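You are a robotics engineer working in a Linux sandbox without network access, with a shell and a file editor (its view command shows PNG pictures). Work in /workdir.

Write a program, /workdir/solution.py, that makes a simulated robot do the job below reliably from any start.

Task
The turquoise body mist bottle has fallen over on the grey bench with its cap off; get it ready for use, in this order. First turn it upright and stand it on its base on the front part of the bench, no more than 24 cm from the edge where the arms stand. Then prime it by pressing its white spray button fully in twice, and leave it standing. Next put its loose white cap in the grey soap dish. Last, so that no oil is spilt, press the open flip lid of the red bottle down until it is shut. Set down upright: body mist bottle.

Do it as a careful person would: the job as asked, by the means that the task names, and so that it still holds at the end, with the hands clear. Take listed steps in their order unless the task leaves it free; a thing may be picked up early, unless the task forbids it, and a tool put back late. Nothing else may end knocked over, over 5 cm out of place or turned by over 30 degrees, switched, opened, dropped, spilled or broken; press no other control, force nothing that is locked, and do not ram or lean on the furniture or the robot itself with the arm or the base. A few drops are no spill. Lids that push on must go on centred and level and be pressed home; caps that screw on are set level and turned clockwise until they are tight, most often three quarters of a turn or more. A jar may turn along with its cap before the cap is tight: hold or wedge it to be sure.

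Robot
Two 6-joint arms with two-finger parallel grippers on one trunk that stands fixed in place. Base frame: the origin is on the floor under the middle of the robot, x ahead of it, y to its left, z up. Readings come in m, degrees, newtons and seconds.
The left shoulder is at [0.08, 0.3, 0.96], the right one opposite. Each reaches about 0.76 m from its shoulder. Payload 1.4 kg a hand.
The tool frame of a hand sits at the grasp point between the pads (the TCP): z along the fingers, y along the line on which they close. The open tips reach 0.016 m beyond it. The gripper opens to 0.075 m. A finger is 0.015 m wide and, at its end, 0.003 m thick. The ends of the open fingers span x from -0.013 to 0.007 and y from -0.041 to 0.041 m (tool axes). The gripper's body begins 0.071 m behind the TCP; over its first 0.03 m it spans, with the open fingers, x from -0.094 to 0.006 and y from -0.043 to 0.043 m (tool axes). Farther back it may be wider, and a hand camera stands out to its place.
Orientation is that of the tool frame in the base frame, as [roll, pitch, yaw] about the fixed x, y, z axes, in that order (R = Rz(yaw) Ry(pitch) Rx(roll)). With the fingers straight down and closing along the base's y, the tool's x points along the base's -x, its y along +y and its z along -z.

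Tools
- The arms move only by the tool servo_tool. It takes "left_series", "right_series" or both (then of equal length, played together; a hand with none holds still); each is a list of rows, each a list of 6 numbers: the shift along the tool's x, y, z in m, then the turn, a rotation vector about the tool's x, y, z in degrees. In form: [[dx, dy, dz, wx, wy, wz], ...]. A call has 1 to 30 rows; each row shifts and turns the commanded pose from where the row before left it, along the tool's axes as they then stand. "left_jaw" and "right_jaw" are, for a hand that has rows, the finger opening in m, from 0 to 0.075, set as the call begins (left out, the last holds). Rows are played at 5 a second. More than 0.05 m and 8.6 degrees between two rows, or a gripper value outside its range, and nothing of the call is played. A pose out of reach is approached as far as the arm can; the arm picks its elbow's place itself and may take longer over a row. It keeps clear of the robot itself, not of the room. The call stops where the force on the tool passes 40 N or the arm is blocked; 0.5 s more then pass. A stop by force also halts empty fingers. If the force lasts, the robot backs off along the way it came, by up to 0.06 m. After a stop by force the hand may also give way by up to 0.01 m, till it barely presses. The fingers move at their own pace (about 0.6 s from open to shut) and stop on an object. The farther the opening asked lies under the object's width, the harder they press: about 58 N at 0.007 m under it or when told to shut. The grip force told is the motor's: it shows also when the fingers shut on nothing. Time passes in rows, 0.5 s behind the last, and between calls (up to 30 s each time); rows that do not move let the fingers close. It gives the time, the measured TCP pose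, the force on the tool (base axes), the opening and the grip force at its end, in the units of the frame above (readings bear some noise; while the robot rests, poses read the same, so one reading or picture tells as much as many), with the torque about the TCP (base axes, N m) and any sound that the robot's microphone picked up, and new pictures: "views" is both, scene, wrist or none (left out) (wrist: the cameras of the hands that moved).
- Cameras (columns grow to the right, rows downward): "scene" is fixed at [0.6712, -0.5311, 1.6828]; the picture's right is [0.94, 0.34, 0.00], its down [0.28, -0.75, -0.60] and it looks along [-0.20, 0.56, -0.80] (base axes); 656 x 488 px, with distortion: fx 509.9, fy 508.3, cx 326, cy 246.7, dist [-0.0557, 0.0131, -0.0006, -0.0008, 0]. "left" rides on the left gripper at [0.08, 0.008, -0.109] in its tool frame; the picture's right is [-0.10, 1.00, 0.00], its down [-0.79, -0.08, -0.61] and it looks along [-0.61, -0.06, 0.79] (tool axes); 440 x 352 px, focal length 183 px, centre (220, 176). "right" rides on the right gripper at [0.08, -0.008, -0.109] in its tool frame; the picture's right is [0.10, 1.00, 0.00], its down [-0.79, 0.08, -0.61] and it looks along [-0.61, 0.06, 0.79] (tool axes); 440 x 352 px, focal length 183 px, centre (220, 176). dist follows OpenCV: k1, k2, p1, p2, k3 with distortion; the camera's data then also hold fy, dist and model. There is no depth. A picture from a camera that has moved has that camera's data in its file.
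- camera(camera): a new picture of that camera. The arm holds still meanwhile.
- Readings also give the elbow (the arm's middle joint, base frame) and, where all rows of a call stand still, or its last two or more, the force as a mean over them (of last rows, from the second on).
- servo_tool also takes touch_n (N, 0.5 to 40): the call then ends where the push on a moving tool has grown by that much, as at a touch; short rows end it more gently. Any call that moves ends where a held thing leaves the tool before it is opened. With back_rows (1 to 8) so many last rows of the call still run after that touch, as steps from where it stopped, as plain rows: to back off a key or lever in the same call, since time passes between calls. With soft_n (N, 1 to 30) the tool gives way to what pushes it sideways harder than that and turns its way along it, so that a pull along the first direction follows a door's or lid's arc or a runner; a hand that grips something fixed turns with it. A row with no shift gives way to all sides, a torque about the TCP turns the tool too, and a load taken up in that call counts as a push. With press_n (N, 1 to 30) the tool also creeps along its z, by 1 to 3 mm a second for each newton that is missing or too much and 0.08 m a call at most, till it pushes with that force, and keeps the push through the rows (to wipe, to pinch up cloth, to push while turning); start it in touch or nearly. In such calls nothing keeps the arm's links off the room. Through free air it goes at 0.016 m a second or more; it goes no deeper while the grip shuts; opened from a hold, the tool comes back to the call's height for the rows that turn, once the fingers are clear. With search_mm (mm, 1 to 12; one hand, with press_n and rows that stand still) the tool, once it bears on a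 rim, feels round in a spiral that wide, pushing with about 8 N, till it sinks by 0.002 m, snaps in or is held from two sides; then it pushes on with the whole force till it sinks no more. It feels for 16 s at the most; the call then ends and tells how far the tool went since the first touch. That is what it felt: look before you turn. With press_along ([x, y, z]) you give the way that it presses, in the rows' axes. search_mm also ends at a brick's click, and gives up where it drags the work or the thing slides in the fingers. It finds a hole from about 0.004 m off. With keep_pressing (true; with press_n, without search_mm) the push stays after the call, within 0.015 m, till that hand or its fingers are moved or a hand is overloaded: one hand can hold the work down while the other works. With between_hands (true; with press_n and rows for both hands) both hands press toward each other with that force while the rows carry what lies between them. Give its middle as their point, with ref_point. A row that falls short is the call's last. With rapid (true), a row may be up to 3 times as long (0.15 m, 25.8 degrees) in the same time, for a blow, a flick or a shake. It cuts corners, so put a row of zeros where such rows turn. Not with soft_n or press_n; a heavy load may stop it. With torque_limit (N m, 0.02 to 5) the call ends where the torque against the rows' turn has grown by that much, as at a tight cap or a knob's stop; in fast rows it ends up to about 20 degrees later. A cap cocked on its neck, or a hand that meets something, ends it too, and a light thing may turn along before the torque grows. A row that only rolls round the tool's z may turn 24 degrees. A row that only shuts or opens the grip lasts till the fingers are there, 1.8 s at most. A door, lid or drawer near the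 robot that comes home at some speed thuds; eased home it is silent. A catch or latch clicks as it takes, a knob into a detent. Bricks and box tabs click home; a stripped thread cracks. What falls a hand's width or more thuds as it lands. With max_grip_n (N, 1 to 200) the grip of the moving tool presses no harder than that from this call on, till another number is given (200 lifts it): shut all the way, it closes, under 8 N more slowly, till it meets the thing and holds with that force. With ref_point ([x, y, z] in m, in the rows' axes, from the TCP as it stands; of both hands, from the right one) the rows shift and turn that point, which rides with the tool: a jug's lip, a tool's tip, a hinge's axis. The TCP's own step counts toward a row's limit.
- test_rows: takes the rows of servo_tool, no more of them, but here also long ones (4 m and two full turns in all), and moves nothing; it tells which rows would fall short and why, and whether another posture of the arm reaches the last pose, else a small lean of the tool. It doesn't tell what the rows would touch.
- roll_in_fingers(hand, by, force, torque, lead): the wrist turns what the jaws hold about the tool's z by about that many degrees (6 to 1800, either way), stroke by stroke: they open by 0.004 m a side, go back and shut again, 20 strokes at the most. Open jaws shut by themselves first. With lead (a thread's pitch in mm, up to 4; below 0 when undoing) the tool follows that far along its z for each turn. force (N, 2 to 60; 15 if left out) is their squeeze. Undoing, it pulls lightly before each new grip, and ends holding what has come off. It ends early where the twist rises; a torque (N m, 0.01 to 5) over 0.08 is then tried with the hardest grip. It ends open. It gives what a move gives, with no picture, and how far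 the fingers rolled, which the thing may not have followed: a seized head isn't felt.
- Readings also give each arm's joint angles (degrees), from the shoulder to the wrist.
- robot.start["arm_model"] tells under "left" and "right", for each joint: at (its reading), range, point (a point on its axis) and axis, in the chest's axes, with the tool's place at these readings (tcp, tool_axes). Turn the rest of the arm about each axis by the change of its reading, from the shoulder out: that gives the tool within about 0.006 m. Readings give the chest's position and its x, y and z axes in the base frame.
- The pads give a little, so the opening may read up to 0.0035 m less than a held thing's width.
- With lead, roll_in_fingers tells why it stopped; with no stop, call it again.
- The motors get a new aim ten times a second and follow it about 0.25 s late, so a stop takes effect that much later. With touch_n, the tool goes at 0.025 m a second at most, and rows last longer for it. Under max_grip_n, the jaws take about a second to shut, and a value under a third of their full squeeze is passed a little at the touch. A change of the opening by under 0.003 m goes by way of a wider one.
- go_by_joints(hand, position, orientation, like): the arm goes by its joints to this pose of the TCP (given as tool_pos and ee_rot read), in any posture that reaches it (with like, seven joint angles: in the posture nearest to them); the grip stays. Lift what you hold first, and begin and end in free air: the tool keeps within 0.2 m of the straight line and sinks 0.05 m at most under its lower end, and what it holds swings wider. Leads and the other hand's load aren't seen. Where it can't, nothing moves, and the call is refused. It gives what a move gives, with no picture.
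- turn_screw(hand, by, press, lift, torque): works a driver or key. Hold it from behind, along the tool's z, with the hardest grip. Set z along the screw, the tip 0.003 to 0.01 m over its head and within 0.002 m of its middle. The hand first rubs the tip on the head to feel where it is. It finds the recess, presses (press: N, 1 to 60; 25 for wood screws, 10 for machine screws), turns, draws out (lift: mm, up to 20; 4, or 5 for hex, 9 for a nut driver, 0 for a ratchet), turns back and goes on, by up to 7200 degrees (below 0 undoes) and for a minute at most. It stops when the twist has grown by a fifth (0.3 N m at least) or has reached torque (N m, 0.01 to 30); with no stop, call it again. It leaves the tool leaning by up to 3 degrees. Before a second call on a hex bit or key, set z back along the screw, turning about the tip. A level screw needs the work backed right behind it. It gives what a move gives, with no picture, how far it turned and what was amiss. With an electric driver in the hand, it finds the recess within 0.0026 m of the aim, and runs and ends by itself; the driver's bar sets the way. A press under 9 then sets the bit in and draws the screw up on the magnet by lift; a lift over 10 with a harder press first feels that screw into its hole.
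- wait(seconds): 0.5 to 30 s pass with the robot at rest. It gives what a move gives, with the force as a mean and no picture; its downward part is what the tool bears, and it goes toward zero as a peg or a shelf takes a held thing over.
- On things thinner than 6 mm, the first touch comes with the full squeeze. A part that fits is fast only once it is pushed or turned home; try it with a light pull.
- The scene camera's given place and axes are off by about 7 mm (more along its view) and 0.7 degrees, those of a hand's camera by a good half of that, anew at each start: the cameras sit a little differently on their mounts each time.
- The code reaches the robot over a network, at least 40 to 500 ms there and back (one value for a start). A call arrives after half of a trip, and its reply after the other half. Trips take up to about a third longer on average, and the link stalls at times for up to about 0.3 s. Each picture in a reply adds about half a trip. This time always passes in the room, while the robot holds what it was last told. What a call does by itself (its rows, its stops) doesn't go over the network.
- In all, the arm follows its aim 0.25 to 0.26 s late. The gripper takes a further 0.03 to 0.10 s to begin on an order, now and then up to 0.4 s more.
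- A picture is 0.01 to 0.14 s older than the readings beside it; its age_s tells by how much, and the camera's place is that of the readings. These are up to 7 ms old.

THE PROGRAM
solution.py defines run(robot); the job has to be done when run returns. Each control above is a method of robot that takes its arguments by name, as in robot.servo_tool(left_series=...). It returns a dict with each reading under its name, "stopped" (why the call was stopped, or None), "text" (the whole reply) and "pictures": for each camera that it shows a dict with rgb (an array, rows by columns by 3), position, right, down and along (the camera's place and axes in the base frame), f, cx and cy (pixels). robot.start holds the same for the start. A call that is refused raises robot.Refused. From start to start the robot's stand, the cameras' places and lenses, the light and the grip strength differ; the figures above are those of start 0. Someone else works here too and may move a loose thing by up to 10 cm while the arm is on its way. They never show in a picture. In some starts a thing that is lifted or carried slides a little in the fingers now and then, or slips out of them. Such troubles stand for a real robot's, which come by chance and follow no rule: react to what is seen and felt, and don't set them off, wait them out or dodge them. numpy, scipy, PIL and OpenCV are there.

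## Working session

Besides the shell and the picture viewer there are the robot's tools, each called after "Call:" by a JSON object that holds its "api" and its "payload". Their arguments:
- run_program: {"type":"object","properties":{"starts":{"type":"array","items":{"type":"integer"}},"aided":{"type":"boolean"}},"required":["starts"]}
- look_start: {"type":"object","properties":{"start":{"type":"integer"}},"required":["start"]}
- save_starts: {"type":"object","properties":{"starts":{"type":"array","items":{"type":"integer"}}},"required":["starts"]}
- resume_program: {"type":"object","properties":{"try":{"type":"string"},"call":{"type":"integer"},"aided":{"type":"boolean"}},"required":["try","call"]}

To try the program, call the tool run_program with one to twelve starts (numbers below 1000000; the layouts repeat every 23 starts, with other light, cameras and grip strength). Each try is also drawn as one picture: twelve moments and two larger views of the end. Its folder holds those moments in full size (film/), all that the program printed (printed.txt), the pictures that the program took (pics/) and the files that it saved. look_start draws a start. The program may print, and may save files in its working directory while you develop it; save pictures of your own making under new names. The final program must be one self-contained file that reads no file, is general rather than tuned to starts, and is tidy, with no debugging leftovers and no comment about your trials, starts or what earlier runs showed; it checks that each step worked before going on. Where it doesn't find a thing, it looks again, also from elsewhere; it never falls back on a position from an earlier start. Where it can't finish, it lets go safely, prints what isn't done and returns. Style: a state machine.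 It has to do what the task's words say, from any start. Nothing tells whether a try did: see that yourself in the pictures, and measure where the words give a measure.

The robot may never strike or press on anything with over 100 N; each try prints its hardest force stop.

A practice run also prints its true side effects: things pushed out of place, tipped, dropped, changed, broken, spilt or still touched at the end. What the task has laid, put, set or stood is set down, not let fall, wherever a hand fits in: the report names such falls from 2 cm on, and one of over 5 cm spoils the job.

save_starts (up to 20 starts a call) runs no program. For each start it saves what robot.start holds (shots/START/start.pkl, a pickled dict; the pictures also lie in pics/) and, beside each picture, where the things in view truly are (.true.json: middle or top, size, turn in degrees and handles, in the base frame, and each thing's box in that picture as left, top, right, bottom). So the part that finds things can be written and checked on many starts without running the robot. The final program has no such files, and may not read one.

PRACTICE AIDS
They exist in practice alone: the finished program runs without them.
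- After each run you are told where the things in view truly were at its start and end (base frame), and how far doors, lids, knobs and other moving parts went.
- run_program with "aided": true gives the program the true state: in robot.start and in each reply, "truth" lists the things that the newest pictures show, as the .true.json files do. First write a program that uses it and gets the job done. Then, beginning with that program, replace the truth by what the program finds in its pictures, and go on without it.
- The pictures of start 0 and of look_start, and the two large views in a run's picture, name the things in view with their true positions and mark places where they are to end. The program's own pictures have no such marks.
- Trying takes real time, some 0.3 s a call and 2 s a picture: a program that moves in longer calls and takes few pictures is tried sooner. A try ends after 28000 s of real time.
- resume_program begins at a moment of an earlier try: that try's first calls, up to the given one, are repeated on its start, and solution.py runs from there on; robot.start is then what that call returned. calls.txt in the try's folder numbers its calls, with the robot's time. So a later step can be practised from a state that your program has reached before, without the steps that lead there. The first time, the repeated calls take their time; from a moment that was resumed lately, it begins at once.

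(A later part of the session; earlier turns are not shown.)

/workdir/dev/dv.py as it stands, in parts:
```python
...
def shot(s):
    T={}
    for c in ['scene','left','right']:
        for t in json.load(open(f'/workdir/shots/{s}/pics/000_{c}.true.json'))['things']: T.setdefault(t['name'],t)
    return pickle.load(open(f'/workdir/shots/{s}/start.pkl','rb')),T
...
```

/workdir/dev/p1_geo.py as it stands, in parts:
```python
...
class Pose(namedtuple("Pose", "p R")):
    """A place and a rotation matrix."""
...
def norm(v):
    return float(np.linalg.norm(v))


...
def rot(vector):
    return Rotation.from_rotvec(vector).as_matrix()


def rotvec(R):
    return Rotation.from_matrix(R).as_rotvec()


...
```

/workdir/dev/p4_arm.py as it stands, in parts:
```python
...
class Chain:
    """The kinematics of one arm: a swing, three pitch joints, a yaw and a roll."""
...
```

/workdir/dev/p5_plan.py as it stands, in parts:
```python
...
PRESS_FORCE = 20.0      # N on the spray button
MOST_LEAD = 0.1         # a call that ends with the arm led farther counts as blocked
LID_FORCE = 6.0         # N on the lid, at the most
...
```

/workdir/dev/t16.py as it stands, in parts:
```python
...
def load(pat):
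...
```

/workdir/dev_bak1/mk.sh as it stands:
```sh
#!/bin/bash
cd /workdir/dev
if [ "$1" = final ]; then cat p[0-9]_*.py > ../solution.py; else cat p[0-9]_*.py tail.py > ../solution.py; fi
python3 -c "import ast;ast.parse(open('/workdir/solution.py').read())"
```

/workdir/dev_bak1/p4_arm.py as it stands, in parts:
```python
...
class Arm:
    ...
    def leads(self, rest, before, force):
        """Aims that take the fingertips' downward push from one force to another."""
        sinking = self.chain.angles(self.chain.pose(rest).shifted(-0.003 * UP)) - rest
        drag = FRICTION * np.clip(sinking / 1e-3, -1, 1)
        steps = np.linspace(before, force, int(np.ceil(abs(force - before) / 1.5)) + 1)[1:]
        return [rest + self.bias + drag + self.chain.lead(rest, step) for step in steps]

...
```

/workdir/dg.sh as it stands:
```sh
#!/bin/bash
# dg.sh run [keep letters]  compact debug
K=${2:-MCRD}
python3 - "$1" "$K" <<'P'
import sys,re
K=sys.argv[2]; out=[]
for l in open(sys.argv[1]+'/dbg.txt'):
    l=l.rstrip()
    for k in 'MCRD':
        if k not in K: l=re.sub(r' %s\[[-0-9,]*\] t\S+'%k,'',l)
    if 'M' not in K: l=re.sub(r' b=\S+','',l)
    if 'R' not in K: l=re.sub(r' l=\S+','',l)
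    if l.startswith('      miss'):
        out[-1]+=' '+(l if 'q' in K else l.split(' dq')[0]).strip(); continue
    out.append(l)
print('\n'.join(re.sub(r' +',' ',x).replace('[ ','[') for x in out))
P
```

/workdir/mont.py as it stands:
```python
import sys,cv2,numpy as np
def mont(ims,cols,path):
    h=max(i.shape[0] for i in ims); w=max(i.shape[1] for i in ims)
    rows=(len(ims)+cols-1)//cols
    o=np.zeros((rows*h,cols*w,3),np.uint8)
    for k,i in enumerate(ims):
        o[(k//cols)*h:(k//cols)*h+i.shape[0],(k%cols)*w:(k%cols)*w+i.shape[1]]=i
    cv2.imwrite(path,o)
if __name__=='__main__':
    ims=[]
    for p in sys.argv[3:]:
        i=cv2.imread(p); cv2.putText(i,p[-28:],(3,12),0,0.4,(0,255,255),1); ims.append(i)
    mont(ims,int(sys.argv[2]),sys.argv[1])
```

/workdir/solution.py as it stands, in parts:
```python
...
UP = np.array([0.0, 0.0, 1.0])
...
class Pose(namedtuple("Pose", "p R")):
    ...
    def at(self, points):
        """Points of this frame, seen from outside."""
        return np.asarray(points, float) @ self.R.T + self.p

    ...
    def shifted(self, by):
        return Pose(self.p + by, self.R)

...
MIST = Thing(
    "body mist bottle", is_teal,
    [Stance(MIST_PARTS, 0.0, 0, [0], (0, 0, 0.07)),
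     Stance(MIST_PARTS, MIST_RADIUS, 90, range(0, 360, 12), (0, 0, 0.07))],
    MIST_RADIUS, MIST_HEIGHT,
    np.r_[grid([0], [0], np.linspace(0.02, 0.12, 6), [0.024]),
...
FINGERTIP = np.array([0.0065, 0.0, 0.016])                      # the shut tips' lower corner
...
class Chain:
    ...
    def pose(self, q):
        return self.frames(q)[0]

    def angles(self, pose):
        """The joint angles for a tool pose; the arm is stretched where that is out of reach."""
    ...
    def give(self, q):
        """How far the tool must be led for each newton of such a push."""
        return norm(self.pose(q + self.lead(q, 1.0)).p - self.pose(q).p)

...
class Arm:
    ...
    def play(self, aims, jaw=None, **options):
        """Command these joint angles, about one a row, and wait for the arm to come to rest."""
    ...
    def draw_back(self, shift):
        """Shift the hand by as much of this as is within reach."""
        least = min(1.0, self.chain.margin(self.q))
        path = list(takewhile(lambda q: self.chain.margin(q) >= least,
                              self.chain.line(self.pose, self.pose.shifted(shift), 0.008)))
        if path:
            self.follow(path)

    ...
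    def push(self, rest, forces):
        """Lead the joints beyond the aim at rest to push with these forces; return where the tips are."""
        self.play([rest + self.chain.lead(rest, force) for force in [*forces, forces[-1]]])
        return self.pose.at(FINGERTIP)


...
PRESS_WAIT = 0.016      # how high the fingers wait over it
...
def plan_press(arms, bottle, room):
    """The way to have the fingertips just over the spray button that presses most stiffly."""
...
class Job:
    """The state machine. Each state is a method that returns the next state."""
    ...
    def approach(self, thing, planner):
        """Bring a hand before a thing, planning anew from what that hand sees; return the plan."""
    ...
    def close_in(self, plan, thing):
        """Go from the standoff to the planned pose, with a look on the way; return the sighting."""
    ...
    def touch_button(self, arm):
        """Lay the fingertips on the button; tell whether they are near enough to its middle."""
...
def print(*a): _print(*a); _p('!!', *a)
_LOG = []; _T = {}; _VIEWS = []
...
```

```bash
cd /workdir; cat dev/mk.sh; cat > dev/tail_press.py <<'E'

_VAR = [(20, 3, 0.1), (26, 3, 0.1), (20, 10, 0.1), (30, 6, 0.1), (20, 4, 0.115), (20, 4, 0.14)]
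def _prime(self):
    plan = self.approach(MIST, lambda bottle: plan_press(self.arms, bottle, self.room))
    self.close_in(plan, MIST)
    arm = plan.arm
    for peak, hold, lead in _VAR:
        for _ in range(3):
            if self.touch_button(arm): break
            arm.draw_back(PRESS_WAIT * UP)
        rest, aim, clicks, start = arm.aim, arm.aim, arm.clicks, arm.pose.at(FINGERTIP)
        for before, force in ((0.0, 6.0), (6.0, 11.0), (11.0, 13.5)):
            drift = arm.push(aim, np.linspace(before, force, 4)[1:]) - start
            aim = arm.chain.angles(arm.chain.pose(aim).shifted(drift * [-0.7, -0.7, 0]))
            if arm.clicks > clicks: break
        last = min(peak, lead / arm.chain.give(aim))
        stroke = np.interp(range(1, 8 + hold), (0, 4, 4 + hold, 7 + hold), (force, peak, peak, last))
        t0 = _LOG[-1][4]['t']
        try:
            d = start - arm.push(aim, stroke)
            r = _LOG[-1][4]
            print(peak, hold, lead, 'last %.1f' % last, 'b', _T['body mist spray button']['now'], 'd', np.round(d * 1000, 1), r[arm.side + '_contact_force'], 'dt %.1f' % (r['t'] - t0), 'lead', np.round(np.degrees(arm.aim - arm.q), 1))
        except Setback as e:
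            r = _LOG[-2][4]
            print(peak, hold, lead, e, r['text'][:400], 'b', _LOG[-2][5]['body mist spray button']['now'])
        arm.play([rest]); arm.draw_back(PRESS_WAIT * UP)
    self.presses = 2
    arm.draw_back(0.01 * UP - 0.04 * arm.pose.R[:, 2])
    return self.review
_prime.__name__ = 'prime'
Job.prime = _prime
E
dev/mk.sh 0,1; cat dev/tail_press.py >> solution.py
```

```text
#!/bin/bash
cd /workdir/dev
if [ "$1" = final ]; then cat p[0-9]_*.py > ../solution.py; else (cat p[0-9]_*.py; sed "s/ONLY_STEPS/[$1]/" tail.py) > ../solution.py; fi
python3 -c "import ast;ast.parse(open('/workdir/solution.py').read())"
```

Call:
{"api": "run_program", "payload": {"starts": [19], "aided": true}}

```text
start 19: the program ran to its end; ended at 186 s after 89 calls; force stops 0; side effects: none; picture: runs/032_start19/film.png
truly, at the start (base frame, m): body mist bottle middle [0.599, 0.23, 0.872], turned -90.0 degrees; bench front top [0.648, 0.0, 0.85], turned -180.0 degrees; body mist spray button middle [0.506, 0.23, 0.872], slid to -0.0 (shut 0.0, open 0.005); spray cap middle [0.62, -0.11, 0.874], turned -180.0 degrees; soap dish middle [0.72, -0.2, 0.862], turned -180.0 degrees; hair oil flip lid middle [0.72, 0.003, 1.031], turned to 60.0 degrees (shut 0.0, open 150.0); soap sliver middle [0.72, -0.2, 0.863], turned -174.0 degrees; hair oil bottle middle [0.72, -0.01, 0.932], turned 0.0 degrees
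truly, at the end (base frame, m): body mist bottle middle [0.593, 0.332, 0.931], turned 151.0 degrees; bench front top [0.648, 0.0, 0.85], turned -180.0 degrees; body mist spray button middle [0.593, 0.332, 1.024], slid to -0.0 (shut 0.0, open 0.005); spray cap middle [0.62, -0.11, 0.874], turned -180.0 degrees; soap dish middle [0.72, -0.2, 0.862], turned -180.0 degrees; hair oil flip lid middle [0.72, 0.003, 1.031], turned to 60.0 degrees (shut 0.0, open 150.0); soap sliver middle [0.72, -0.2, 0.863], turned -174.0 degrees
truly, parts that move: body mist spray button slides from 0 (shut) to 5 (open) mm: -0 at the start, -0 to 5 on the way, -0 at the end; hair oil flip lid turns from 0 (shut) to 150 (open) degrees: 60 at the start, 60 to 60 on the way, 60 at the end; top bench drawer slides from 0 (shut) to 475 (open) mm: -0 at the start, -0 to -0 on the way, -0 at the end; second bench drawer slides from 0 (shut) to 475 (open) mm: 0 at the start, 0 to 0 on the way, 0 at the end
20 3 0.1 last 13.6 b 0.0049 d [ 2.1  0.3 11.3] [-2.9, 1.2, 8.8] dt 2.8 lead [ 0.1  4.6  2.3  9.1 -0.2 -0. ]
26 3 0.1 last 13.6 b 0.0043 d [ 2.7  0.1 10.7] [-6.3, 0.4, 7.1] dt 3.2 lead [-0.1  4.   3.7  8.1  0.   0.1]
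20 10 0.1 last 13.6 b 0.0045 d [ 1.9  0.  11.2] [-6.1, -0.1, 6.6] dt 4.3 lead [ 0.1  4.6  2.4  8.9 -0.4  0.1]
30 6 0.1 last 13.4 b 0.005 d [ 2.3  0.1 11.9] [2.6, 0.0, 12.0] dt 4.9 lead [ 0.   4.9  1.6  9.8 -0.2  0. ]
20 4 0.115 last 15.3 b 0.005 d [ 2.5 -0.1 12.5] [-1.8, -0.3, 10.7] dt 3.1 lead [-0.2  5.3  2.6 10.6 -0.4  0. ]
20 4 0.14 last 18.7 b 0.005 d [ 2.6 -0.2 14. ] [1.7, 0.7, 15.4] dt 3.1 lead [ 0.1  6.   4.1 12.8 -0.2  0.3]
The job is done.
```

```bash
cd /workdir; grep -l -i "block" runs/*/printed.txt runs/*/dbg.txt runs/*/calls.txt 2>/dev/null | head -20; grep -h -i "block" runs/*/dbg.txt runs/*/printed.txt | cut -c1-260 | head -20
```

```text
runs/005_start0/printed.txt
runs/006_start0/printed.txt
runs/012_start0/printed.txt
runs/014_start1/printed.txt
runs/015_start0/printed.txt
runs/012_start0/dbg.txt
runs/014_start1/dbg.txt
runs/017_start1/dbg.txt
157 t365 recover/draw_back l n23 [341.6 639.4 892.6] g0.0  stopped in row 6 (left hand): the arm was blocked (forearm on something outside); the commanded pose is now the measured one| M[559,273,931] t0 C[704,-277,885] t66 R[689,-165,883] t78 D[670,-250,862] t
!! recover: the left arm was stopped: stopped in row 6 (left hand): the arm was blocked (forearm on something outside); the commanded pose is now the measured one
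 44 t99 prime/press_button/push l n4 [ 614.4  359.  1051.6] g0.0  stopped in row 4 (left hand): the arm was blocked (hand on something outside); the commanded pose is now the measured one| M[611,359,931] t1 C[620,-110,874] t0 R[720,-10,932] t0 D[720,-200,862] 
!! prime: the left arm was stopped: stopped in row 4 (left hand): the arm was blocked (hand on something outside); the commanded pose is now the measured one
 72 t154 prime/press_button/push l n4 [ 608.6  358.2 1051.7] g0.0  stopped in row 4 (left hand): the arm was blocked (hand on something outside); the commanded pose is now the measured one| M[608,360,931] t0 C[620,-110,874] t0 R[720,-10,932] t0 D[720,-200,862]
!! prime: the left arm was stopped: stopped in row 4 (left hand): the arm was blocked (hand on something outside); the commanded pose is now the measured one
 49 t105 _prime l n4 [ 610.6  359.2 1050. ] g0.0  stopped in row 4 (left hand): the arm was blocked (hand on something outside); the commanded pose is now the measured one| M[611,359,932] t2 C[620,-110,874] t0 R[720,-10,932] t0 D[720,-200,862] t0 b=-0.0 l=60.0
 61 t128 _prime l n4 [ 610.6  359.1 1050.1] g0.0  stopped in row 4 (left hand): the arm was blocked (hand on something outside); the commanded pose is now the measured one| M[608,359,931] t0 C[620,-110,874] t0 R[720,-10,932] t0 D[720,-200,862] t0 b=-0.0 l=60.0
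 75 t149 _prime l n2 [ 613.5  359.1 1051.9] g0.0  stopped in row 2 (left hand): the arm was blocked (hand on something outside); the commanded pose is now the measured one| M[608,359,931] t0 C[620,-110,874] t0 R[720,-10,932] t0 D[720,-200,862] t0 b=-0.0 l=60.0
 89 t172 _prime l n1 [ 617.5  360.4 1052.9] g0.0  stopped in row 1 (left hand): the arm was blocked (hand on something outside); the commanded pose is now the measured one| M[604,359,932] t3 C[620,-110,874] t0 R[720,-10,932] t0 D[720,-200,862] t0 b=-0.0 l=60.0
 99 t192 _prime l n9 [ 613.2  359.6 1050.3] g0.0  stopped in row 9 (left hand): the arm was blocked (hand on something outside); the commanded pose is now the measured one| M[609,359,931] t1 C[620,-110,874] t0 R[720,-10,932] t0 D[720,-200,862] t0 b=-0.0 l=60.0
117 t222 _prime l n4 [ 612.   359.6 1051.7] g0.0  stopped in row 4 (left hand): the arm was blocked (hand on something outside); the commanded pose is now the measured one| M[603,359,932] t2 C[620,-110,874] t0 R[720,-10,932] t0 D[720,-200,862] t0 b=-0.0 l=60.0
F10 t=60.1 pos [0.5695 0.2147 1.0442] dp(mm) [ 37.6  -6.2 107.5] dR [ -3.7 -20.6   0.2] F [-0.5, 0.2, 0.6] gap 0.0 42.9 q [9.5, 8.0, 0.0, 123.9, -38.5, 90.1, 0.2] stopped in row 2 (left hand): the arm was blocked (hand on something outside); the commanded pose
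stopped in row 2 (left hand): the arm was blocked (hand on something outside); the commanded pose is now the measured one
F19 t=81.0 pos [0.5582 0.2144 1.0494] dp(mm) [ 84.4 -15.9 108.6] dR [ -4.9 -28.2   0. ] F [0.2, 1.0, 2.6] gap 0.0 43.0  stopped in row 2 (left hand): the arm was blocked (hand on something outside); the commanded pose is now the measured one
F15 t=105.7 pos [0.5519 0.2173 1.0513] dp(mm) [ 62.3 -11.6  91.3] dR [ -4.  -23.1  -0.3] F [0.5, -0.3, 2.1] gap 0.0 43.4  stopped in row 2 (left hand): the arm was blocked (hand on something outside); the commanded pose is now the measured one
recover: the left arm was stopped: stopped in row 6 (left hand): the arm was blocked (forearm on something outside); the commanded pose is now the measured one
prime: the left arm was stopped: stopped in row 4 (left hand): the arm was blocked (hand on something outside); the commanded pose is now the measured one
prime: the left arm was stopped: stopped in row 4 (left hand): the arm was blocked (hand on something outside); the commanded pose is now the measured one
tilt 35 rows 2 8 6:53mm/4 8:64mm/5 10:75mm/5 12:87mm/6 14:98mm/6 16:109mm/7 18:119mm/8 20:128mm/9 22:135mm/10 24:145mm/11 26:156mm/12 28:166mm/13  stopped in row 6 (left hand): the arm was blocked
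```

```bash
cd /workdir; cat > dev/t31.py <<'E'
import sys,glob,pickle,numpy as np
sys.path.insert(0,'/workdir/dev')
from dv import *
np.set_printoptions(precision=1,suppress=True,linewidth=200)
for d in sys.argv[1:]:
    X=pickle.load(open(d+'/log.pkl','rb')); L=X[0]; st=X[2] if len(X)>2 else None
    def pose_of(r,side): return Pose(np.array(r[side+'_tool_pos']),Rotation.from_euler('xyz',r[side+'_ee_rot'],degrees=True).as_matrix())
    cmd={}
    for n,where,name,k,r,*T in L:
        if name=='go_by_joints':
            cmd[k['hand']]=Pose(np.array(k['position']),Rotation.from_euler('xyz',k['orientation'],degrees=True).as_matrix())
        if name=='servo_tool':
            side='left' if 'left_series' in k else 'right'
            if side not in cmd: cmd[side]=pose_of(r,side); continue
            c=cmd[side]; leads=[]; m=pose_of(r,side)
            for row in k[side+'_series']:
                c=c@Pose(np.array(row[:3]),rot(np.radians(row[3:]))); leads.append(1000*norm(c.p-m.p))
            cmd[side]=c
            if max(leads)>70 and ('prime' in where) and not 'travel' in where:
                print(d[-12:],n,where,np.array(leads),'rot %.1f'%np.degrees(norm(rotvec(c.R@m.R.T))),r['stopped'] and r['stopped'][:60])
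            if r['stopped']: cmd[side]=m
E
python3 dev/t31.py runs/032_start19 runs/014_start1 runs/017_start1
```

```text
/032_start19 43 _prime/push [ 74.2  88.7 102.9 116.7 116.7 116.7 116.7 103.7  90.3  76.7  76.7] rot 16.0 None
/032_start19 51 _prime/push [ 84.7 108.2 130.7 152.2 152.2 152.2 152.2 128.6 116.3 103.6  90.7  77.5  77.5] rot 15.7 None
/032_start19 59 _prime/push [ 74.7  89.2 103.4 117.3 117.3 117.3 117.3 117.3 117.3 117.3 117.3 117.3 117.3 117.3 104.1  90.6  76.8  76.8] rot 15.9 None
/032_start19 67 _prime/push [ 76.8  91.7 106.8 121.5 135.7 149.5 162.8 175.7 175.7 175.7 175.7 175.7 175.7 175.7 160.7 145.1 128.9 112.1  94.7  76.7  76.7] rot 16.3 None
/032_start19 75 _prime/push [ 74.2  89.1 103.5 117.6 117.6 117.6 117.6 117.6 107.9  98.   88.   88. ] rot 18.5 None
/032_start19 76 _prime [79.7 59.3 38.3 16.8  6.1] rot 1.0 None
/032_start19 84 _prime/push [ 73.3  88.2 102.6 116.7 116.7 116.7 116.7 116.7 114.  111.2 108.4 108.4] rot 23.0 None
/032_start19 85 _prime [101.1  81.1  60.4  39.   17.    6.2] rot 0.9 None
s/014_start1 42 prime/press_button/push [51.7 63.6 75.3 75.3] rot 14.8 None
s/014_start1 43 prime/press_button/push [79.5 86.4 93.2 93.2] rot 18.7 None
s/014_start1 44 prime/press_button/push [113.4 117.9 122.3 122.3] rot 25.1 stopped in row 4 (left hand): the arm was blocked (hand on s
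s/014_start1 62 prime/press_button/push [64.  71.4 78.8 78.8] rot 16.3 None
s/014_start1 63 prime/press_button/push [82.2 87.  91.8 91.8] rot 19.0 None
s/014_start1 64 prime/press_button [90.2 66.3 41.6 16.3 10.5] rot 2.2 None
s/014_start1 72 prime/press_button/push [83.9 91.6 99.3 99.3] rot 20.3 stopped in row 4 (left hand): the arm was blocked (hand on s
s/014_start1 91 prime/press_button/push [63.7 71.  78.3 78.3] rot 16.1 None
s/014_start1 92 prime/press_button/push [82.6 87.4 92.1 92.1] rot 19.4 None
s/014_start1 93 prime/press_button [87.9 64.1 39.6 14.7 12.9] rot 2.9 None
s/017_start1 42 _prime [66.3 68.7 71.1 71.1] rot 14.6 None
s/017_start1 43 _prime [72.4 74.7 77.1 77.1] rot 15.8 None
s/017_start1 44 _prime [78.1 80.4 82.7 82.7] rot 17.0 None
s/017_start1 45 _prime [84.4 86.7 89.  89. ] rot 18.3 None
s/017_start1 46 _prime [91.4 93.6 95.9 95.9] rot 19.8 None
s/017_start1 47 _prime [ 97.8 100.1 102.3 102.3] rot 21.5 None
s/017_start1 48 _prime [104.1 106.3 108.6 108.6] rot 22.7 None
s/017_start1 49 _prime [125.1 127.4 129.6 129.6] rot 27.1 stopped in row 4 (left hand): the arm was blocked (hand on s
s/017_start1 59 _prime [66.  70.7 75.3 75.3] rot 15.4 None
s/017_start1 60 _prime [78.3 82.9 87.4 87.4] rot 17.8 None
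s/017_start1 61 _prime [104.8 109.3 113.7 113.7] rot 23.5 stopped in row 4 (left hand): the arm was blocked (hand on s
s/017_start1 70 _prime [70.9 74.2] rot 15.3 None
s/017_start1 71 _prime [76.6 80. ] rot 16.5 None
s/017_start1 72 _prime [82.2 85.5] rot 17.8 None
s/017_start1 73 _prime [87.7 91. ] rot 19.0 None
s/017_start1 74 _prime [94.6 97.8] rot 20.5 None
s/017_start1 75 _prime [117.5 120.7] rot 25.4 stopped in row 2 (left hand): the arm was blocked (hand on s
s/017_start1 85 _prime [71.2] rot 14.8 None
s/017_start1 86 _prime [83.3] rot 17.2 None
s/017_start1 87 _prime [95.1] rot 20.3 None
s/017_start1 88 _prime [106.7] rot 22.7 None
s/017_start1 89 _prime [138.8] rot 29.9 stopped in row 1 (left hand): the arm was blocked (hand on s
s/017_start1 96 _prime [63.5 67.8 72.1 72.1 72.1 72.1 72.1 72.1 72.1] rot 14.9 None
s/017_start1 97 _prime [74.8 79.  83.2 83.2 83.2 83.2 83.2 83.2 83.2] rot 17.3 None
s/017_start1 98 _prime [86.5 90.6 94.7 94.7 94.7 94.7 94.7 94.7 94.7] rot 20.2 None
s/017_start1 99 _prime [112.9 117.  121.  121.  121.  121.  121.  121.  121. ] rot 26.0 stopped in row 9 (left hand): the arm was blocked (hand on s
s/017_start1 110 _prime [69.4 71.5 73.6 73.6] rot 15.1 None
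s/017_start1 111 _prime [75.2 77.3 79.4 79.4] rot 16.5 None
s/017_start1 112 _prime [81.3 83.4 85.5 85.5] rot 18.0 None
s/017_start1 113 _prime [87.3 89.3 91.4 91.4] rot 19.4 None
s/017_start1 114 _prime [92.6 94.6 96.7 96.7] rot 20.5 None
s/017_start1 115 _prime [ 98.6 100.6 102.6 102.6] rot 21.9 None
s/017_start1 116 _prime [104.4 106.4 108.4 108.4] rot 23.4 None
s/017_start1 117 _prime [127.8 129.8 131.8 131.8] rot 28.4 stopped in row 4 (left hand): the arm was blocked (hand on s
```

```bash
cd /workdir; cat > dev/t31.py <<'E'
import sys,glob,pickle,numpy as np
sys.path.insert(0,'/workdir/dev')
from dv import *
np.set_printoptions(precision=1,suppress=True,linewidth=200)
for d in sys.argv[1:]:
    X=pickle.load(open(d+'/log.pkl','rb')); L=X[0]; st=X[2] if len(X)>2 else shot(1)[0]
    def pose_of(r,side): return Pose(np.array(r[side+'_tool_pos']),Rotation.from_euler('xyz',r[side+'_ee_rot'],degrees=True).as_matrix())
    cmd={}; last={}
    for n,where,name,k,r,*T in L:
        if name=='go_by_joints':
            cmd[k['hand']]=Pose(np.array(k['position']),Rotation.from_euler('xyz',k['orientation'],degrees=True).as_matrix())
        if name=='servo_tool':
            side='left' if 'left_series' in k else 'right'; ch=Chain(st,side)
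            if side not in cmd: cmd[side]=last[side]=pose_of(r,side); continue
            c=cmd[side]; m=last[side] if r['stopped'] else pose_of(r,side)
            for row in k[side+'_series']: c=c@Pose(np.array(row[:3]),rot(np.radians(row[3:])))
            cmd[side]=c
            if norm(c.p-m.p)>.085 and ('prime' in where) and not 'travel' in where:
                print(d[-12:],n,'lead %.0f'%(1000*norm(c.p-m.p)),1000*(c.p-m.p),'rot %.1f'%np.degrees(norm(rotvec(c.R@m.R.T))),'dq',np.degrees(ch.angles(c)-ch.angles(m))[1:4],'q',np.degrees(ch.angles(c))[1:4],r[side+'_contact_force'],'BLOCKED' if r['stopped'] else '')
            last[side]=pose_of(r,side)
            if r['stopped']: cmd[side]=last[side]
E
python3 dev/t31.py runs/032_start19 runs/014_start1 runs/017_start1 runs/012_start0; python3 dev/t31.py runs/03[01]_* | sort -k4 -n | tail -5
```

```text
/032_start19 75 lead 88 [-45.2  -2.4 -75.5] rot 18.5 dq [ 5.3  2.6 10.6] q [39.4 53.5 65.6] [-1.8, -0.3, 10.7] 
/032_start19 84 lead 108 [-59.8  -4.7 -90.2] rot 23.0 dq [ 6.   4.1 12.8] q [40.7 54.3 68.3] [1.7, 0.7, 15.4] 
s/014_start1 43 lead 93 [-46.1  -4.8 -80.9] rot 18.7 dq [ 5.1  3.4 10.2] q [43.2 50.5 63.5] [-4.2, -0.1, 8.8] 
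s/014_start1 44 lead 107 [-54.8  -5.7 -91.3] rot 21.6 dq [ 5.9  3.9 11.8] q [43.9 51.  65.1] [2.0, -0.6, 1.3] BLOCKED
s/014_start1 63 lead 92 [-46.1  -5.8 -79.2] rot 19.0 dq [ 5.8  1.8 11.4] q [42.4 51.5 63.6] [0.0, 0.6, 13.2] 
s/014_start1 72 lead 86 [-43.3  -5.  -74.2] rot 17.3 dq [ 4.6  2.4 10.3] q [37.2 59.7 56. ] [2.2, 0.1, 0.9] BLOCKED
s/014_start1 92 lead 92 [-45.7  -5.1 -79.8] rot 19.4 dq [ 6.5  0.5 12.3] q [42.7 51.2 63.7] [4.8, 0.6, 15.3] 
s/017_start1 45 lead 89 [-47.5  -6.4 -75. ] rot 18.3 dq [ 4.5  3.  10.8] q [40.9 53.2 62.3] [-3.7, -0.4, 8.7] 
s/017_start1 46 lead 96 [-53.2  -7.1 -79.5] rot 19.8 dq [ 4.5  3.7 11.6] q [41.2 53.5 63.1] [2.2, 0.3, 13.1] 
s/017_start1 47 lead 102 [-57.4  -7.4 -84.4] rot 21.5 dq [ 5.3  3.2 13. ] q [41.6 53.7 63.9] [3.3, 0.5, 14.4] 
s/017_start1 48 lead 109 [-61.6  -7.9 -89.1] rot 22.7 dq [ 5.4  4.  13.3] q [42.  54.  64.7] [1.3, 1.2, 14.8] 
s/017_start1 49 lead 115 [-66.1  -8.4 -94. ] rot 24.1 dq [ 5.7  4.3 14.1] q [42.4 54.3 65.6] [0.7, 1.0, 2.1] BLOCKED
s/017_start1 60 lead 87 [-46.   -6.6 -74. ] rot 17.8 dq [ 4.2  3.6 10. ] q [42.9 49.4 64.7] [1.4, 0.7, 9.6] 
s/017_start1 61 lead 101 [-54.5  -7.5 -84.5] rot 20.7 dq [ 5.   4.2 11.6] q [43.7 49.9 66.3] [0.7, 0.8, 2.1] BLOCKED
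s/017_start1 72 lead 85 [-45.4  -6.4 -72.1] rot 17.8 dq [ 4.5  2.8 10.5] q [44.5 46.1 67. ] [1.3, -0.2, 12.0] 
s/017_start1 73 lead 91 [-48.7  -6.8 -76.5] rot 19.0 dq [ 4.8  3.3 10.9] q [44.9 46.3 67.8] [-5.8, -0.5, 7.9] 
s/017_start1 74 lead 98 [-53.2  -7.6 -81.7] rot 20.5 dq [ 5.2  3.5 11.8] q [45.2 46.6 68.6] [2.6, 0.5, 14.1] 
s/017_start1 75 lead 104 [-57.4  -8.  -86.7] rot 21.9 dq [ 5.5  3.8 12.6] q [45.6 46.9 69.4] [1.1, 0.4, 2.6] BLOCKED
s/017_start1 87 lead 95 [-51.6  -7.2 -79.6] rot 20.3 dq [ 5.5  2.5 12.2] q [47.5 42.1 71.3] [2.3, 0.1, 13.5] 
s/017_start1 88 lead 107 [-58.9  -8.8 -88.6] rot 22.7 dq [ 5.9  3.9 12.9] q [48.2 42.6 72.8] [-0.3, 0.1, 13.7] 
s/017_start1 89 lead 119 [-67.2  -9.7 -97.7] rot 25.5 dq [ 6.6  4.4 14.5] q [49.  43.1 74.3] [1.2, -0.4, 1.6] BLOCKED
s/017_start1 98 lead 95 [-50.1  -7.  -80.1] rot 20.2 dq [ 5.9  2.2 12.1] q [50.  37.5 74.2] [0.5, 0.6, 13.1] 
s/017_start1 99 lead 107 [-57.8  -7.9 -89.5] rot 22.9 dq [ 6.7  2.7 13.5] q [50.7 38.  75.7] [0.5, 0.4, 1.0] BLOCKED
s/017_start1 112 lead 85 [-45.5  -6.7 -72.1] rot 18.0 dq [4.3 3.7 9.9] q [48.2 39.  72.8] [1.5, 0.1, 12.0] 
s/017_start1 113 lead 91 [-49.2  -7.4 -76.7] rot 19.4 dq [ 4.8  3.7 10.8] q [48.6 39.3 73.5] [1.6, -0.7, 13.5] 
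s/017_start1 114 lead 97 [-52.   -8.3 -81.1] rot 20.5 dq [ 5.3  3.8 11.4] q [48.9 39.5 74.2] [-4.3, -0.4, 10.0] 
s/017_start1 115 lead 103 [-56.3  -8.4 -85.3] rot 21.9 dq [ 5.6  4.1 12.2] q [49.3 39.8 75. ] [-3.5, -0.5, 12.2] 
s/017_start1 116 lead 108 [-60.5  -8.9 -89.5] rot 23.4 dq [ 6.2  3.9 13.3] q [49.7 40.1 75.7] [1.2, 0.5, 15.9] 
s/017_start1 117 lead 114 [-64.5  -9.4 -93.9] rot 24.7 dq [ 6.6  4.1 14. ] q [50.1 40.3 76.4] [0.6, -0.1, 2.3] BLOCKED
s/012_start0 43 lead 91 [-49.6   4.3 -75.8] rot 19.9 dq [ 6.   3.4 10.5] q [39.2 55.  72.1] [-0.9, -0.6, 12.8] 
```

```bash
cd /workdir; sed -i 's/^_VAR = .*/_VAR = [(20, 3, 0.05)]/' dev/tail_press.py; dev/mk.sh 0,1; cat dev/tail_press.py >> solution.py
```

```text
(no output)
```

Call:
{"api": "run_program", "payload": {"starts": [19], "aided": true}}

```text
start 19: the program ran to its end; ended at 110 s after 48 calls; force stops 0; side effects: body mist button was pressed out of turn; picture: runs/033_start19/film.png
truly, at the start (base frame, m): body mist bottle middle [0.599, 0.23, 0.872], turned -90.0 degrees; bench front top [0.648, 0.0, 0.85], turned -180.0 degrees; body mist spray button middle [0.506, 0.23, 0.872], slid to -0.0 (shut 0.0, open 0.005); spray cap middle [0.62, -0.11, 0.874], turned -180.0 degrees; soap dish middle [0.72, -0.2, 0.862], turned -180.0 degrees; hair oil flip lid middle [0.72, 0.003, 1.031], turned to 60.0 degrees (shut 0.0, open 150.0); soap sliver middle [0.72, -0.2, 0.863], turned -174.0 degrees; hair oil bottle middle [0.72, -0.01, 0.932], turned 0.0 degrees
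truly, at the end (base frame, m): body mist bottle middle [0.593, 0.267, 0.931], turned 12.0 degrees; bench front top [0.648, 0.0, 0.85], turned -180.0 degrees; body mist spray button middle [0.593, 0.267, 1.024], slid to -0.0 (shut 0.0, open 0.005); spray cap middle [0.62, -0.11, 0.874], turned -180.0 degrees; soap dish middle [0.72, -0.2, 0.862], turned -180.0 degrees; hair oil flip lid middle [0.72, 0.003, 1.031], turned to 60.0 degrees (shut 0.0, open 150.0); soap sliver middle [0.72, -0.2, 0.863], turned -174.0 degrees
truly, parts that move: body mist spray button slides from 0 (shut) to 5 (open) mm: -0 at the start, -0 to 3.3 on the way, -0 at the end; hair oil flip lid turns from 0 (shut) to 150 (open) degrees: 60 at the start, 60 to 60 on the way, 60 at the end; top bench drawer slides from 0 (shut) to 475 (open) mm: -0 at the start, -0 to -0 on the way, -0 at the end; second bench drawer slides from 0 (shut) to 475 (open) mm: 0 at the start, 0 to 0 on the way, 0 at the end
20 3 0.05 last 6.9 b 0.0013 d [0.6 0.2 4.2] [4.0, -0.7, 8.5] dt 3.5 lead [-0.3  1.9  1.4  4.2 -0.  -0.2]
The job is done.
```

```bash
cd /workdir; ./dg.sh runs/014_start1 M | grep -E '^ *(6[89]|7[0-3]|4[0-4]) ' | cut -c1-220; python3 - <<'E'
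import pickle,numpy as np
L=pickle.load(open('/workdir/runs/014_start1/log.pkl','rb'))[0]
for x in L:
    if x[0] in (70,71,72): print(x[0],x[1],np.round(x[3].get('left_series',[]),4).tolist(),x[4].get('left_joint angles'),x[4].get('left_contact_force'))
E
```

```text
 40 t92 prime/glide l n8 [608.7 357.1 1049.2] g0.0 | M[609,360,931] t0 b=-0.0 miss [1.3 -0.1 2.7]
 41 t94 prime/press_button/push l n4 [607.4 357.4 1045.8] g0.0 | M[609,360,931] t0 b=0.0011
 42 t95 prime/press_button/push l n4 [605.1 357.6 1042.1] g0.0 click | M[608,360,931] t1 b=0.0029
 43 t97 prime/press_button/push l n4 [604.9 357.2 1039.1] g0.0 | M[608,360,931] t0 b=0.0046
 44 t99 prime/press_button/push l n4 [614.4 359. 1051.6] g0.0 stopped in row 4 (left hand): the arm was blocked (hand on something outside); the commanded pose is now the measured one| M[611,359,931] t1 b=-0.0
 68 t147 prime/settle l n12 [604.8 356.8 1052.4] g0.0 | M[608,360,931] t0 b=-0.0 miss [-0.4 -0.3 -1.3]
 69 t150 prime/glide l n8 [605.3 356.6 1049.2] g0.0 | M[608,360,931] t0 b=-0.0 miss [0.1 -0.5 2.5]
 70 t151 prime/press_button/push l n4 [604. 356.8 1046.3] g0.0 | M[608,359,931] t0 b=0.0005
 71 t153 prime/press_button/push l n4 [601. 356.5 1040.8] g0.0 click | M[607,359,931] t1 b=0.0038
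 72 t154 prime/press_button/push l n4 [608.6 358.2 1051.7] g0.0 stopped in row 4 (left hand): the arm was blocked (hand on something outside); the commanded pose is now the measured one| M[608,360,931] t0 b=-0.0
 73 t155 prime/press_button l n1 [602.1 356.5 1050.7] g0.0 | M[608,360,931] t0 b=-0.0
70 prime/press_button/push [[0.0163, 0.0002, 0.0057, -0.043, 3.2255, 0.0517], [0.016, 0.0002, 0.0057, -0.0429, 3.2255, 0.0509], [0.0157, 0.0002, 0.0058, -0.0428, 3.2256, 0.0501], [0.0, 0.0, 0.0, 0.0, 0.0, 0.0]] [-5.8, 32.7, 0.0, 56.3, 45.5, 90.7, 0.9] [2.2, 1.5, 5.0]
71 prime/press_button/push [[0.0128, 0.0001, 0.0049, -0.0356, 2.688, 0.0411], [0.0126, 0.0001, 0.005, -0.0355, 2.688, 0.0406], [0.0123, 0.0001, 0.005, -0.0354, 2.688, 0.04], [0.0, 0.0, 0.0, 0.0, 0.0, 0.0]] [-5.8, 32.5, 0.0, 57.4, 45.5, 90.7, 0.9] [4.8, -1.2, 11.1]
72 prime/press_button/push [[0.0073, 0.0001, 0.0031, -0.0212, 1.6128, 0.0237], [0.0072, 0.0001, 0.0031, -0.0212, 1.6128, 0.0235], [0.0071, 0.0001, 0.0031, -0.0212, 1.6128, 0.0233], [0.0, 0.0, 0.0, 0.0, 0.0, 0.0]] [-5.8, 32.0, 0.0, 57.3, 43.2, 91.0, 0.9] [2.2, 0.1, 0.9]
```

```bash
cd /workdir; sed -i 's/^MOST_LEAD = 0.1         #/MOST_LEAD = 0.11        #/' dev/p5_plan.py; grep -n MOST_LEAD dev/p5_plan.py; sed -i 's/^_VAR = .*/_VAR = [(20, 3, 0.11)] * 3/' dev/tail_press.py; dev/mk.sh 0,1; cat dev/tail_press.py >> solution.py
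```

```text
12:MOST_LEAD = 0.11        # a call that ends with the arm led farther counts as blocked
```

Call:
{"api": "run_program", "payload": {"starts": [19,53], "aided": true}}

```text
start 19: the program ran to its end; ended at 90 s after 17 calls; force stops 0; side effects: none; picture: runs/034_start19/film.png
truly, at the start (base frame, m): body mist bottle middle [0.599, 0.23, 0.872], turned -90.0 degrees; bench front top [0.648, 0.0, 0.85], turned -180.0 degrees; body mist spray button middle [0.506, 0.23, 0.872], slid to -0.0 (shut 0.0, open 0.005); spray cap middle [0.62, -0.11, 0.874], turned -180.0 degrees; soap dish middle [0.72, -0.2, 0.862], turned -180.0 degrees; hair oil flip lid middle [0.72, 0.003, 1.031], turned to 60.0 degrees (shut 0.0, open 150.0); soap sliver middle [0.72, -0.2, 0.863], turned -174.0 degrees; hair oil bottle middle [0.72, -0.01, 0.932], turned 0.0 degrees
truly, at the end (base frame, m): body mist bottle middle [0.75, 0.276, 0.872], turned 159.0 degrees; bench front top [0.648, 0.0, 0.85], turned -180.0 degrees; body mist spray button middle [0.716, 0.19, 0.872], slid to -0.0 (shut 0.0, open 0.005); spray cap middle [0.62, -0.11, 0.874], turned -180.0 degrees; soap dish middle [0.72, -0.2, 0.862], turned -180.0 degrees; hair oil flip lid middle [0.72, 0.003, 1.031], turned to 60.0 degrees (shut 0.0, open 150.0); soap sliver middle [0.72, -0.2, 0.863], turned -174.0 degrees
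truly, parts that move: body mist spray button slides from 0 (shut) to 5 (open) mm: -0 at the start, -0 to -0 on the way, -0 at the end; hair oil flip lid turns from 0 (shut) to 150 (open) degrees: 60 at the start, 60 to 60 on the way, 60 at the end; top bench drawer slides from 0 (shut) to 475 (open) mm: -0 at the start, -0 to -0 on the way, -0 at the end
pick_mist: no hand can take the body mist bottle to its place
pick_mist: no hand can take the body mist bottle to its place
pick_mist: no hand can take the body mist bottle to its place
pick_mist: no hand can take the body mist bottle to its place
pick_mist: no hand can take the body mist bottle to its place
pick_mist: no hand can take the body mist bottle to its place
pick_mist: no hand can take the body mist bottle to its place
Not done: standing the body mist bottle at the front; priming it.

start 53: the program ran to its end; ended at 164 s after 72 calls; force stops 0; side effects: none; picture: runs/034_start53/film.png
truly, at the start (base frame, m): body mist bottle middle [0.599, 0.23, 0.872], turned -90.0 degrees; bench front top [0.648, 0.0, 0.85], turned -180.0 degrees; body mist spray button middle [0.506, 0.23, 0.872], slid to -0.0 (shut 0.0, open 0.005); spray cap middle [0.62, -0.11, 0.874], turned -180.0 degrees; soap dish middle [0.72, -0.2, 0.862], turned -180.0 degrees; hair oil flip lid middle [0.72, 0.003, 1.031], turned to 60.0 degrees (shut 0.0, open 150.0); soap sliver middle [0.72, -0.2, 0.863], turned -174.0 degrees; hair oil bottle middle [0.72, -0.01, 0.932], turned 0.0 degrees
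truly, at the end (base frame, m): body mist bottle middle [0.594, 0.273, 0.931], turned 11.0 degrees; bench front top [0.648, 0.0, 0.85], turned -180.0 degrees; body mist spray button middle [0.594, 0.273, 1.024], slid to -0.0 (shut 0.0, open 0.005); spray cap middle [0.62, -0.11, 0.874], turned -180.0 degrees; soap dish middle [0.72, -0.2, 0.862], turned -180.0 degrees; hair oil flip lid middle [0.72, 0.003, 1.031], turned to 60.0 degrees (shut 0.0, open 150.0); soap sliver middle [0.72, -0.2, 0.863], turned -174.0 degrees
truly, parts that move: body mist spray button slides from 0 (shut) to 5 (open) mm: -0 at the start, -0 to 5 on the way, -0 at the end; hair oil flip lid turns from 0 (shut) to 150 (open) degrees: 60 at the start, 60 to 60 on the way, 60 at the end; top bench drawer slides from 0 (shut) to 475 (open) mm: -0 at the start, -0 to -0 on the way, -0 at the end; second bench drawer slides from 0 (shut) to 475 (open) mm: 0 at the start, 0 to 0 on the way, 0 at the end
20 3 0.11 last 15.6 b 0.005 d [ 3.4 -0.5 11.2] [-3.9, 0.7, 10.0] dt 2.8 lead [-0.2  4.5  4.   9.9 -0.  -0.3]
20 3 0.11 last 15.5 b 0.005 d [ 3.  -0.1 11.1] [0.8, -0.1, 12.7] dt 2.9 lead [-0.1  4.4  4.2  9.4  0.1 -0.1]
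20 3 0.11 last 15.4 b 0.005 d [ 3.2  0.  11.1] [2.3, -0.4, 12.7] dt 2.9 lead [-0.3  4.4  4.1  9.5  0.1 -0.2]
The job is done.
```

```bash
cd /workdir; ./dg.sh runs/034_start19 M | grep -v 'search \(red\|soap\|cap\)' | head -40 | cut -c1-200
```

```text
 2 t3 begin/glide l n9 [339.3 330.9 928.6] g75.0 | M[599,230,872] t90 b=-0.0 miss [-0.6 0.3 -1.4]
 4 t7 begin/glide r n11 [340. -330.9 930.5] g75.0 | M[599,230,872] t90 b=-0.0 miss [0.1 -0.2 0.5]
 search body mist bottle st1 sup0.80 seen1.00 p[671. 205. 869.] tilt89.4 az-180 err[-9.3 -25.5 -2.2]
 6 t15 pick_mist/take/approach/travel l n26 [544.3 203. 943.4] g75.0 | M[750,276,872] t90 b=-0.0 miss [0.3 -1. -1.1]
 track body mist bottle st1 sup0.16 seen0.84 p[665. 253. 916.] tilt91.9 az-174 err[-165.3 -30.9 41.2]
 search body mist bottle st1 sup0.84 seen1.00 p[767. 324. 869.] tilt89.2 az-111 err[-11.8 -27.1 -1.5]
 track body mist bottle st1 sup0.62 seen0.72 p[774. 352. 895.] tilt89.9 az-109 err[-2.3 -0.3 23.1]
!! pick_mist: no hand can take the body mist bottle to its place
 9 t29 recover/draw_back l n12 [520.8 203. 1006.4] g75.0 | M[750,276,872] t90 b=-0.0 miss [-0.5 0.7 5.2]
 10 t33 review/park/travel l n15 [339.9 331.2 929.7] g75.0 | M[750,276,872] t90 b=-0.0 miss [-0. 0.5 -0.3]
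 search body mist bottle st1 sup0.85 seen1.00 p[767. 324. 869.] tilt89.2 az-111 err[-11.9 -27.2 -1.5]
!! pick_mist: no hand can take the body mist bottle to its place
 search body mist bottle st1 sup0.84 seen1.00 p[767. 324. 869.] tilt89.2 az-111 err[-11.9 -27.3 -1.5]
!! pick_mist: no hand can take the body mist bottle to its place
 search body mist bottle st1 sup0.85 seen1.00 p[767. 324. 869.] tilt89.2 az-111 err[-11.9 -27.3 -1.5]
!! pick_mist: no hand can take the body mist bottle to its place
 search body mist bottle st1 sup0.84 seen1.00 p[767. 324. 869.] tilt89.2 az-111 err[-11.9 -27.2 -1.5]
!! pick_mist: no hand can take the body mist bottle to its place
 search body mist bottle st1 sup0.85 seen1.00 p[767. 324. 869.] tilt89.2 az-111 err[-11.8 -27.2 -1.5]
!! pick_mist: no hand can take the body mist bottle to its place
 search body mist bottle st1 sup0.84 seen1.00 p[767. 324. 869.] tilt89.2 az-111 err[-11.8 -27.2 -1.6]
!! pick_mist: no hand can take the body mist bottle to its place
 search body mist bottle st1 sup0.85 seen1.00 p[767. 324. 869.] tilt89.2 az-111 err[-11.9 -27.2 -1.5]
!! Not done: standing the body mist bottle at the front; priming it.
cpu 69.695319181
```

View /workdir/runs/034_start19/film.png

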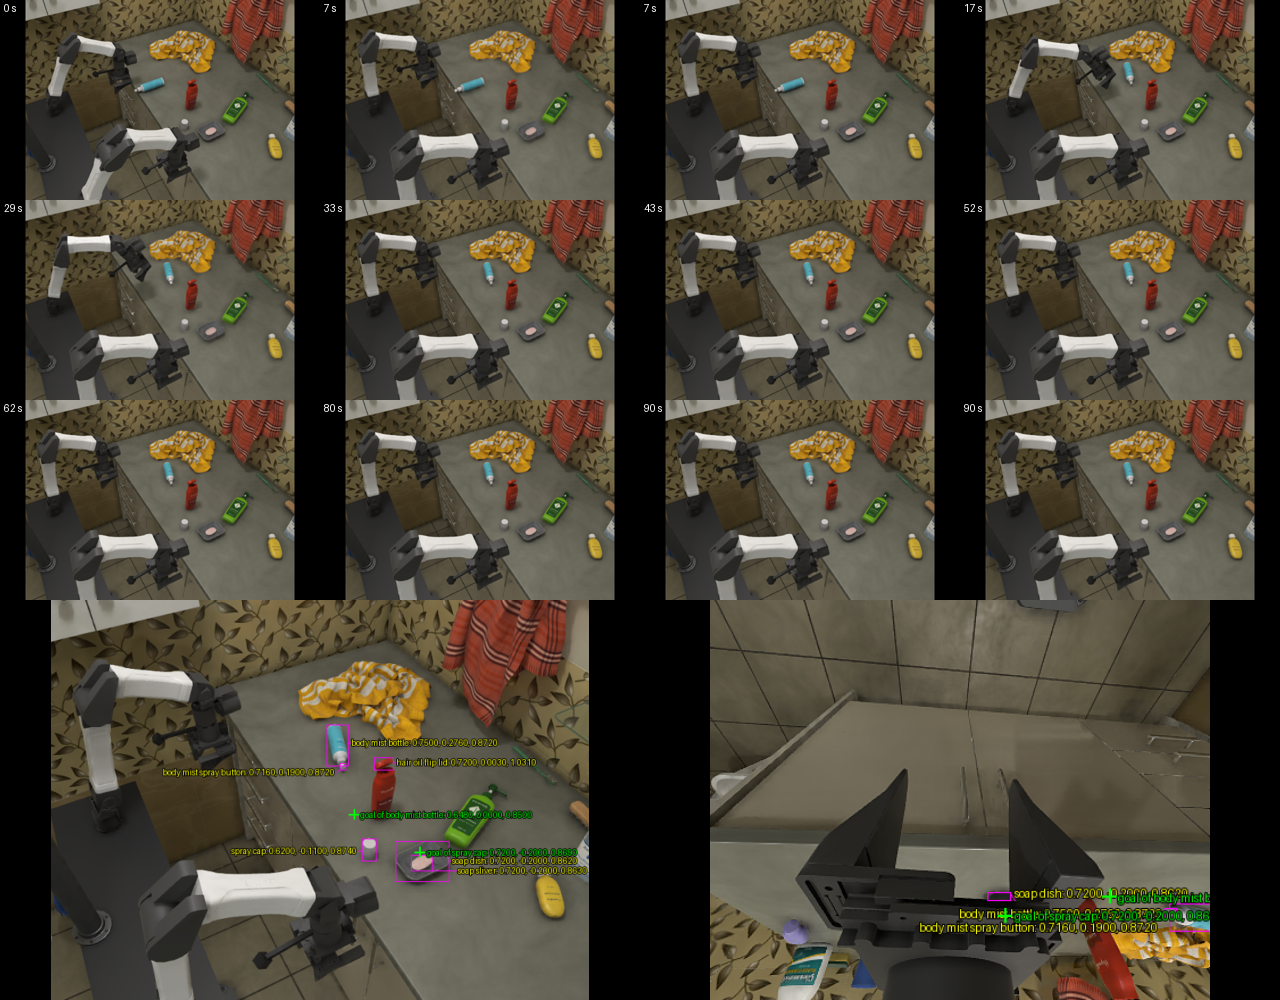

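```bash
cd /workdir; cat dev/t28.py; cat > dev/t32.py <<'E'
import sys,glob,pickle,numpy as np
np.set_printoptions(precision=0,suppress=True,linewidth=200)
tot=0
for d in sorted(glob.glob('/workdir/runs/0*')):
    try: X=pickle.load(open(d+'/log.pkl','rb'))
    except Exception: continue
    L=X[0]
    if not L or len(L[0])<6: continue
    prev=None; any_=False
    for n,where,name,k,r,T in L:
        if prev:
            for nm in T:
                if nm in prev and nm in ('body mist bottle','spray cap','soap dish','hair oil bottle'):
                    dd=np.array(T[nm]['centre'])-prev[nm]['centre']
                    if np.linalg.norm(dd)>0.015 and not any(w in where for w in ('carry','take/glide','take/settle','lower','put_back','recover','let_go','stand_mist','place','drop')):
                        a=''
                        if nm=='body mist bottle':
                            b=np.array(T['body mist spray button']['centre'])-T[nm]['centre']; a='az %.0f'%np.degrees(np.arctan2(-b[1],-b[0]))
                        print(d[14:],n,where[-40:],nm,np.array(prev[nm]['centre'])*1000,dd*1000,'%.0f'%(1000*np.linalg.norm(dd)),a,'tilt',T[nm].get('tilt'))
        prev=T
    tot+=1
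print(tot)
E
python3 dev/t32.py
```

```text
from dv import *
from multiprocessing import Pool
import time
class R:
    def __init__(s,st): s.start=st
def one(a):
    s,k=a; rs=np.random.RandomState(1000*s+k); st,T=shot(s); j=Job(R(st)); v=View(st['pictures']['scene']); room=j.room
    c=np.array(T['body mist bottle']['centre']); room.edge=c[0]-.073; room.note_clutter(v)
    for th,n in ((CAP,'spray cap'),(DISH,'soap dish'),(OIL,'hair oil bottle')): room.things[th.name]=Sighting(th,th.stances[-1 if th is OIL else 0],true_pose(T,n),1,1)
    for arm in j.arms: arm.q=arm.chain.angles(j.station(arm,PARK))
    while True:
        d=rs.uniform(.04,.115)*heading(rs.uniform(0,360)); az=180+rs.uniform(-1,1)*float(sys.argv[1])
        Rm=axes(az,90); p=Pose(c+d-Rm[:,2]*.081,Rm)
        if min(p.p[0],p.at([0,0,.135])[0])>room.edge+.01 and gap_between(placed(MIST.balls,p),room.obstacles(MIST))>.01: break
    m=Sighting(MIST,MIST.stances[1],p,1,1); room.things[MIST.name]=m; room.shift(np.r_[rs.uniform(-.02,.02,2),0]); m=room.things[MIST.name]; t=time.process_time()
    try: pl=plan_pick(j.arms,m,[(standing_goals,'stand'),(lying_goals,'turn')],room); o=pl.state+'-'+pl.arm.side[0]
    except Setback: o='FAIL'
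    return s,o,np.round(middle_of(m)[:2],2),round(az-180),round(time.process_time()-t,1)
if __name__=='__main__':
    res=Pool(2).map(one,[(s,k) for s in (0,1,2) for k in range(int(sys.argv[2]))])
    print(Counter((r[0],r[1]) for r in res), 'max time',max(r[4] for r in res))
    for r in res:
        if r[1]=='FAIL': print(r)
009_start0 2 pick_mist/take/travel body mist bottle [549. 180. 872.] [98. 21.  0.] 100 az 58 tilt 90
012_start0 117 shut_lid/draw_back spray cap [ 680. -254.  889.] [ 24. -23.  -4.] 33  tilt 66
012_start0 117 shut_lid/draw_back hair oil bottle [672. -73. 933.] [ 17. -92. -50.] 106  tilt 78
014_start0 4 pick_mist/take/approach/travel body mist bottle [549. 180. 872.] [ 66. -17.   0.] 68 az -41 tilt 90
017_start1 119 review/park/travel body mist bottle [607. 359. 931.] [-21.  -5. -59.] 63 az 7 tilt 90
018_start3 45 prime/press_button/push body mist bottle [566. 269. 932.] [-197.  -12. -910.] 931 az 176 tilt 90
019_start4 97 review/park/travel body mist bottle [594. 244. 931.] [-14.   6. -59.] 61 az -33 tilt 90
022_start11 6 pick_mist/take/approach/travel body mist bottle [549. 230. 872.] [97. 64.  0.] 116 az 81 tilt 90
023_start19 6 pick_mist/take/approach/travel body mist bottle [599. 230. 872.] [ 60. -16.   0.] 62 az -38 tilt 90
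029_start40 6 pick_mist/take/approach/travel body mist bottle [549. 230. 872.] [143.  23.   0.] 145 az 56 tilt 90
029_start45 6 pick_mist/take/approach/travel body mist bottle [549. 230. 872.] [160.  20.   0.] 161 az 55 tilt 90
030_start45 6 pick_mist/take/approach/travel body mist bottle [549. 230. 872.] [117.  12.   0.] 118 az 50 tilt 90
030_start48 6 pick_mist/take/approach/travel body mist bottle [549. 230. 872.] [159.  51.   0.] 167 az 71 tilt 90
031_start62 6 pick_mist/take/approach/travel body mist bottle [599. 230. 872.] [ 78. -32.   0.] 84 az -60 tilt 90
034_start19 6 pick_mist/take/approach/travel body mist bottle [599. 230. 872.] [151.  46.   0.] 158 az 68 tilt 90
80
```

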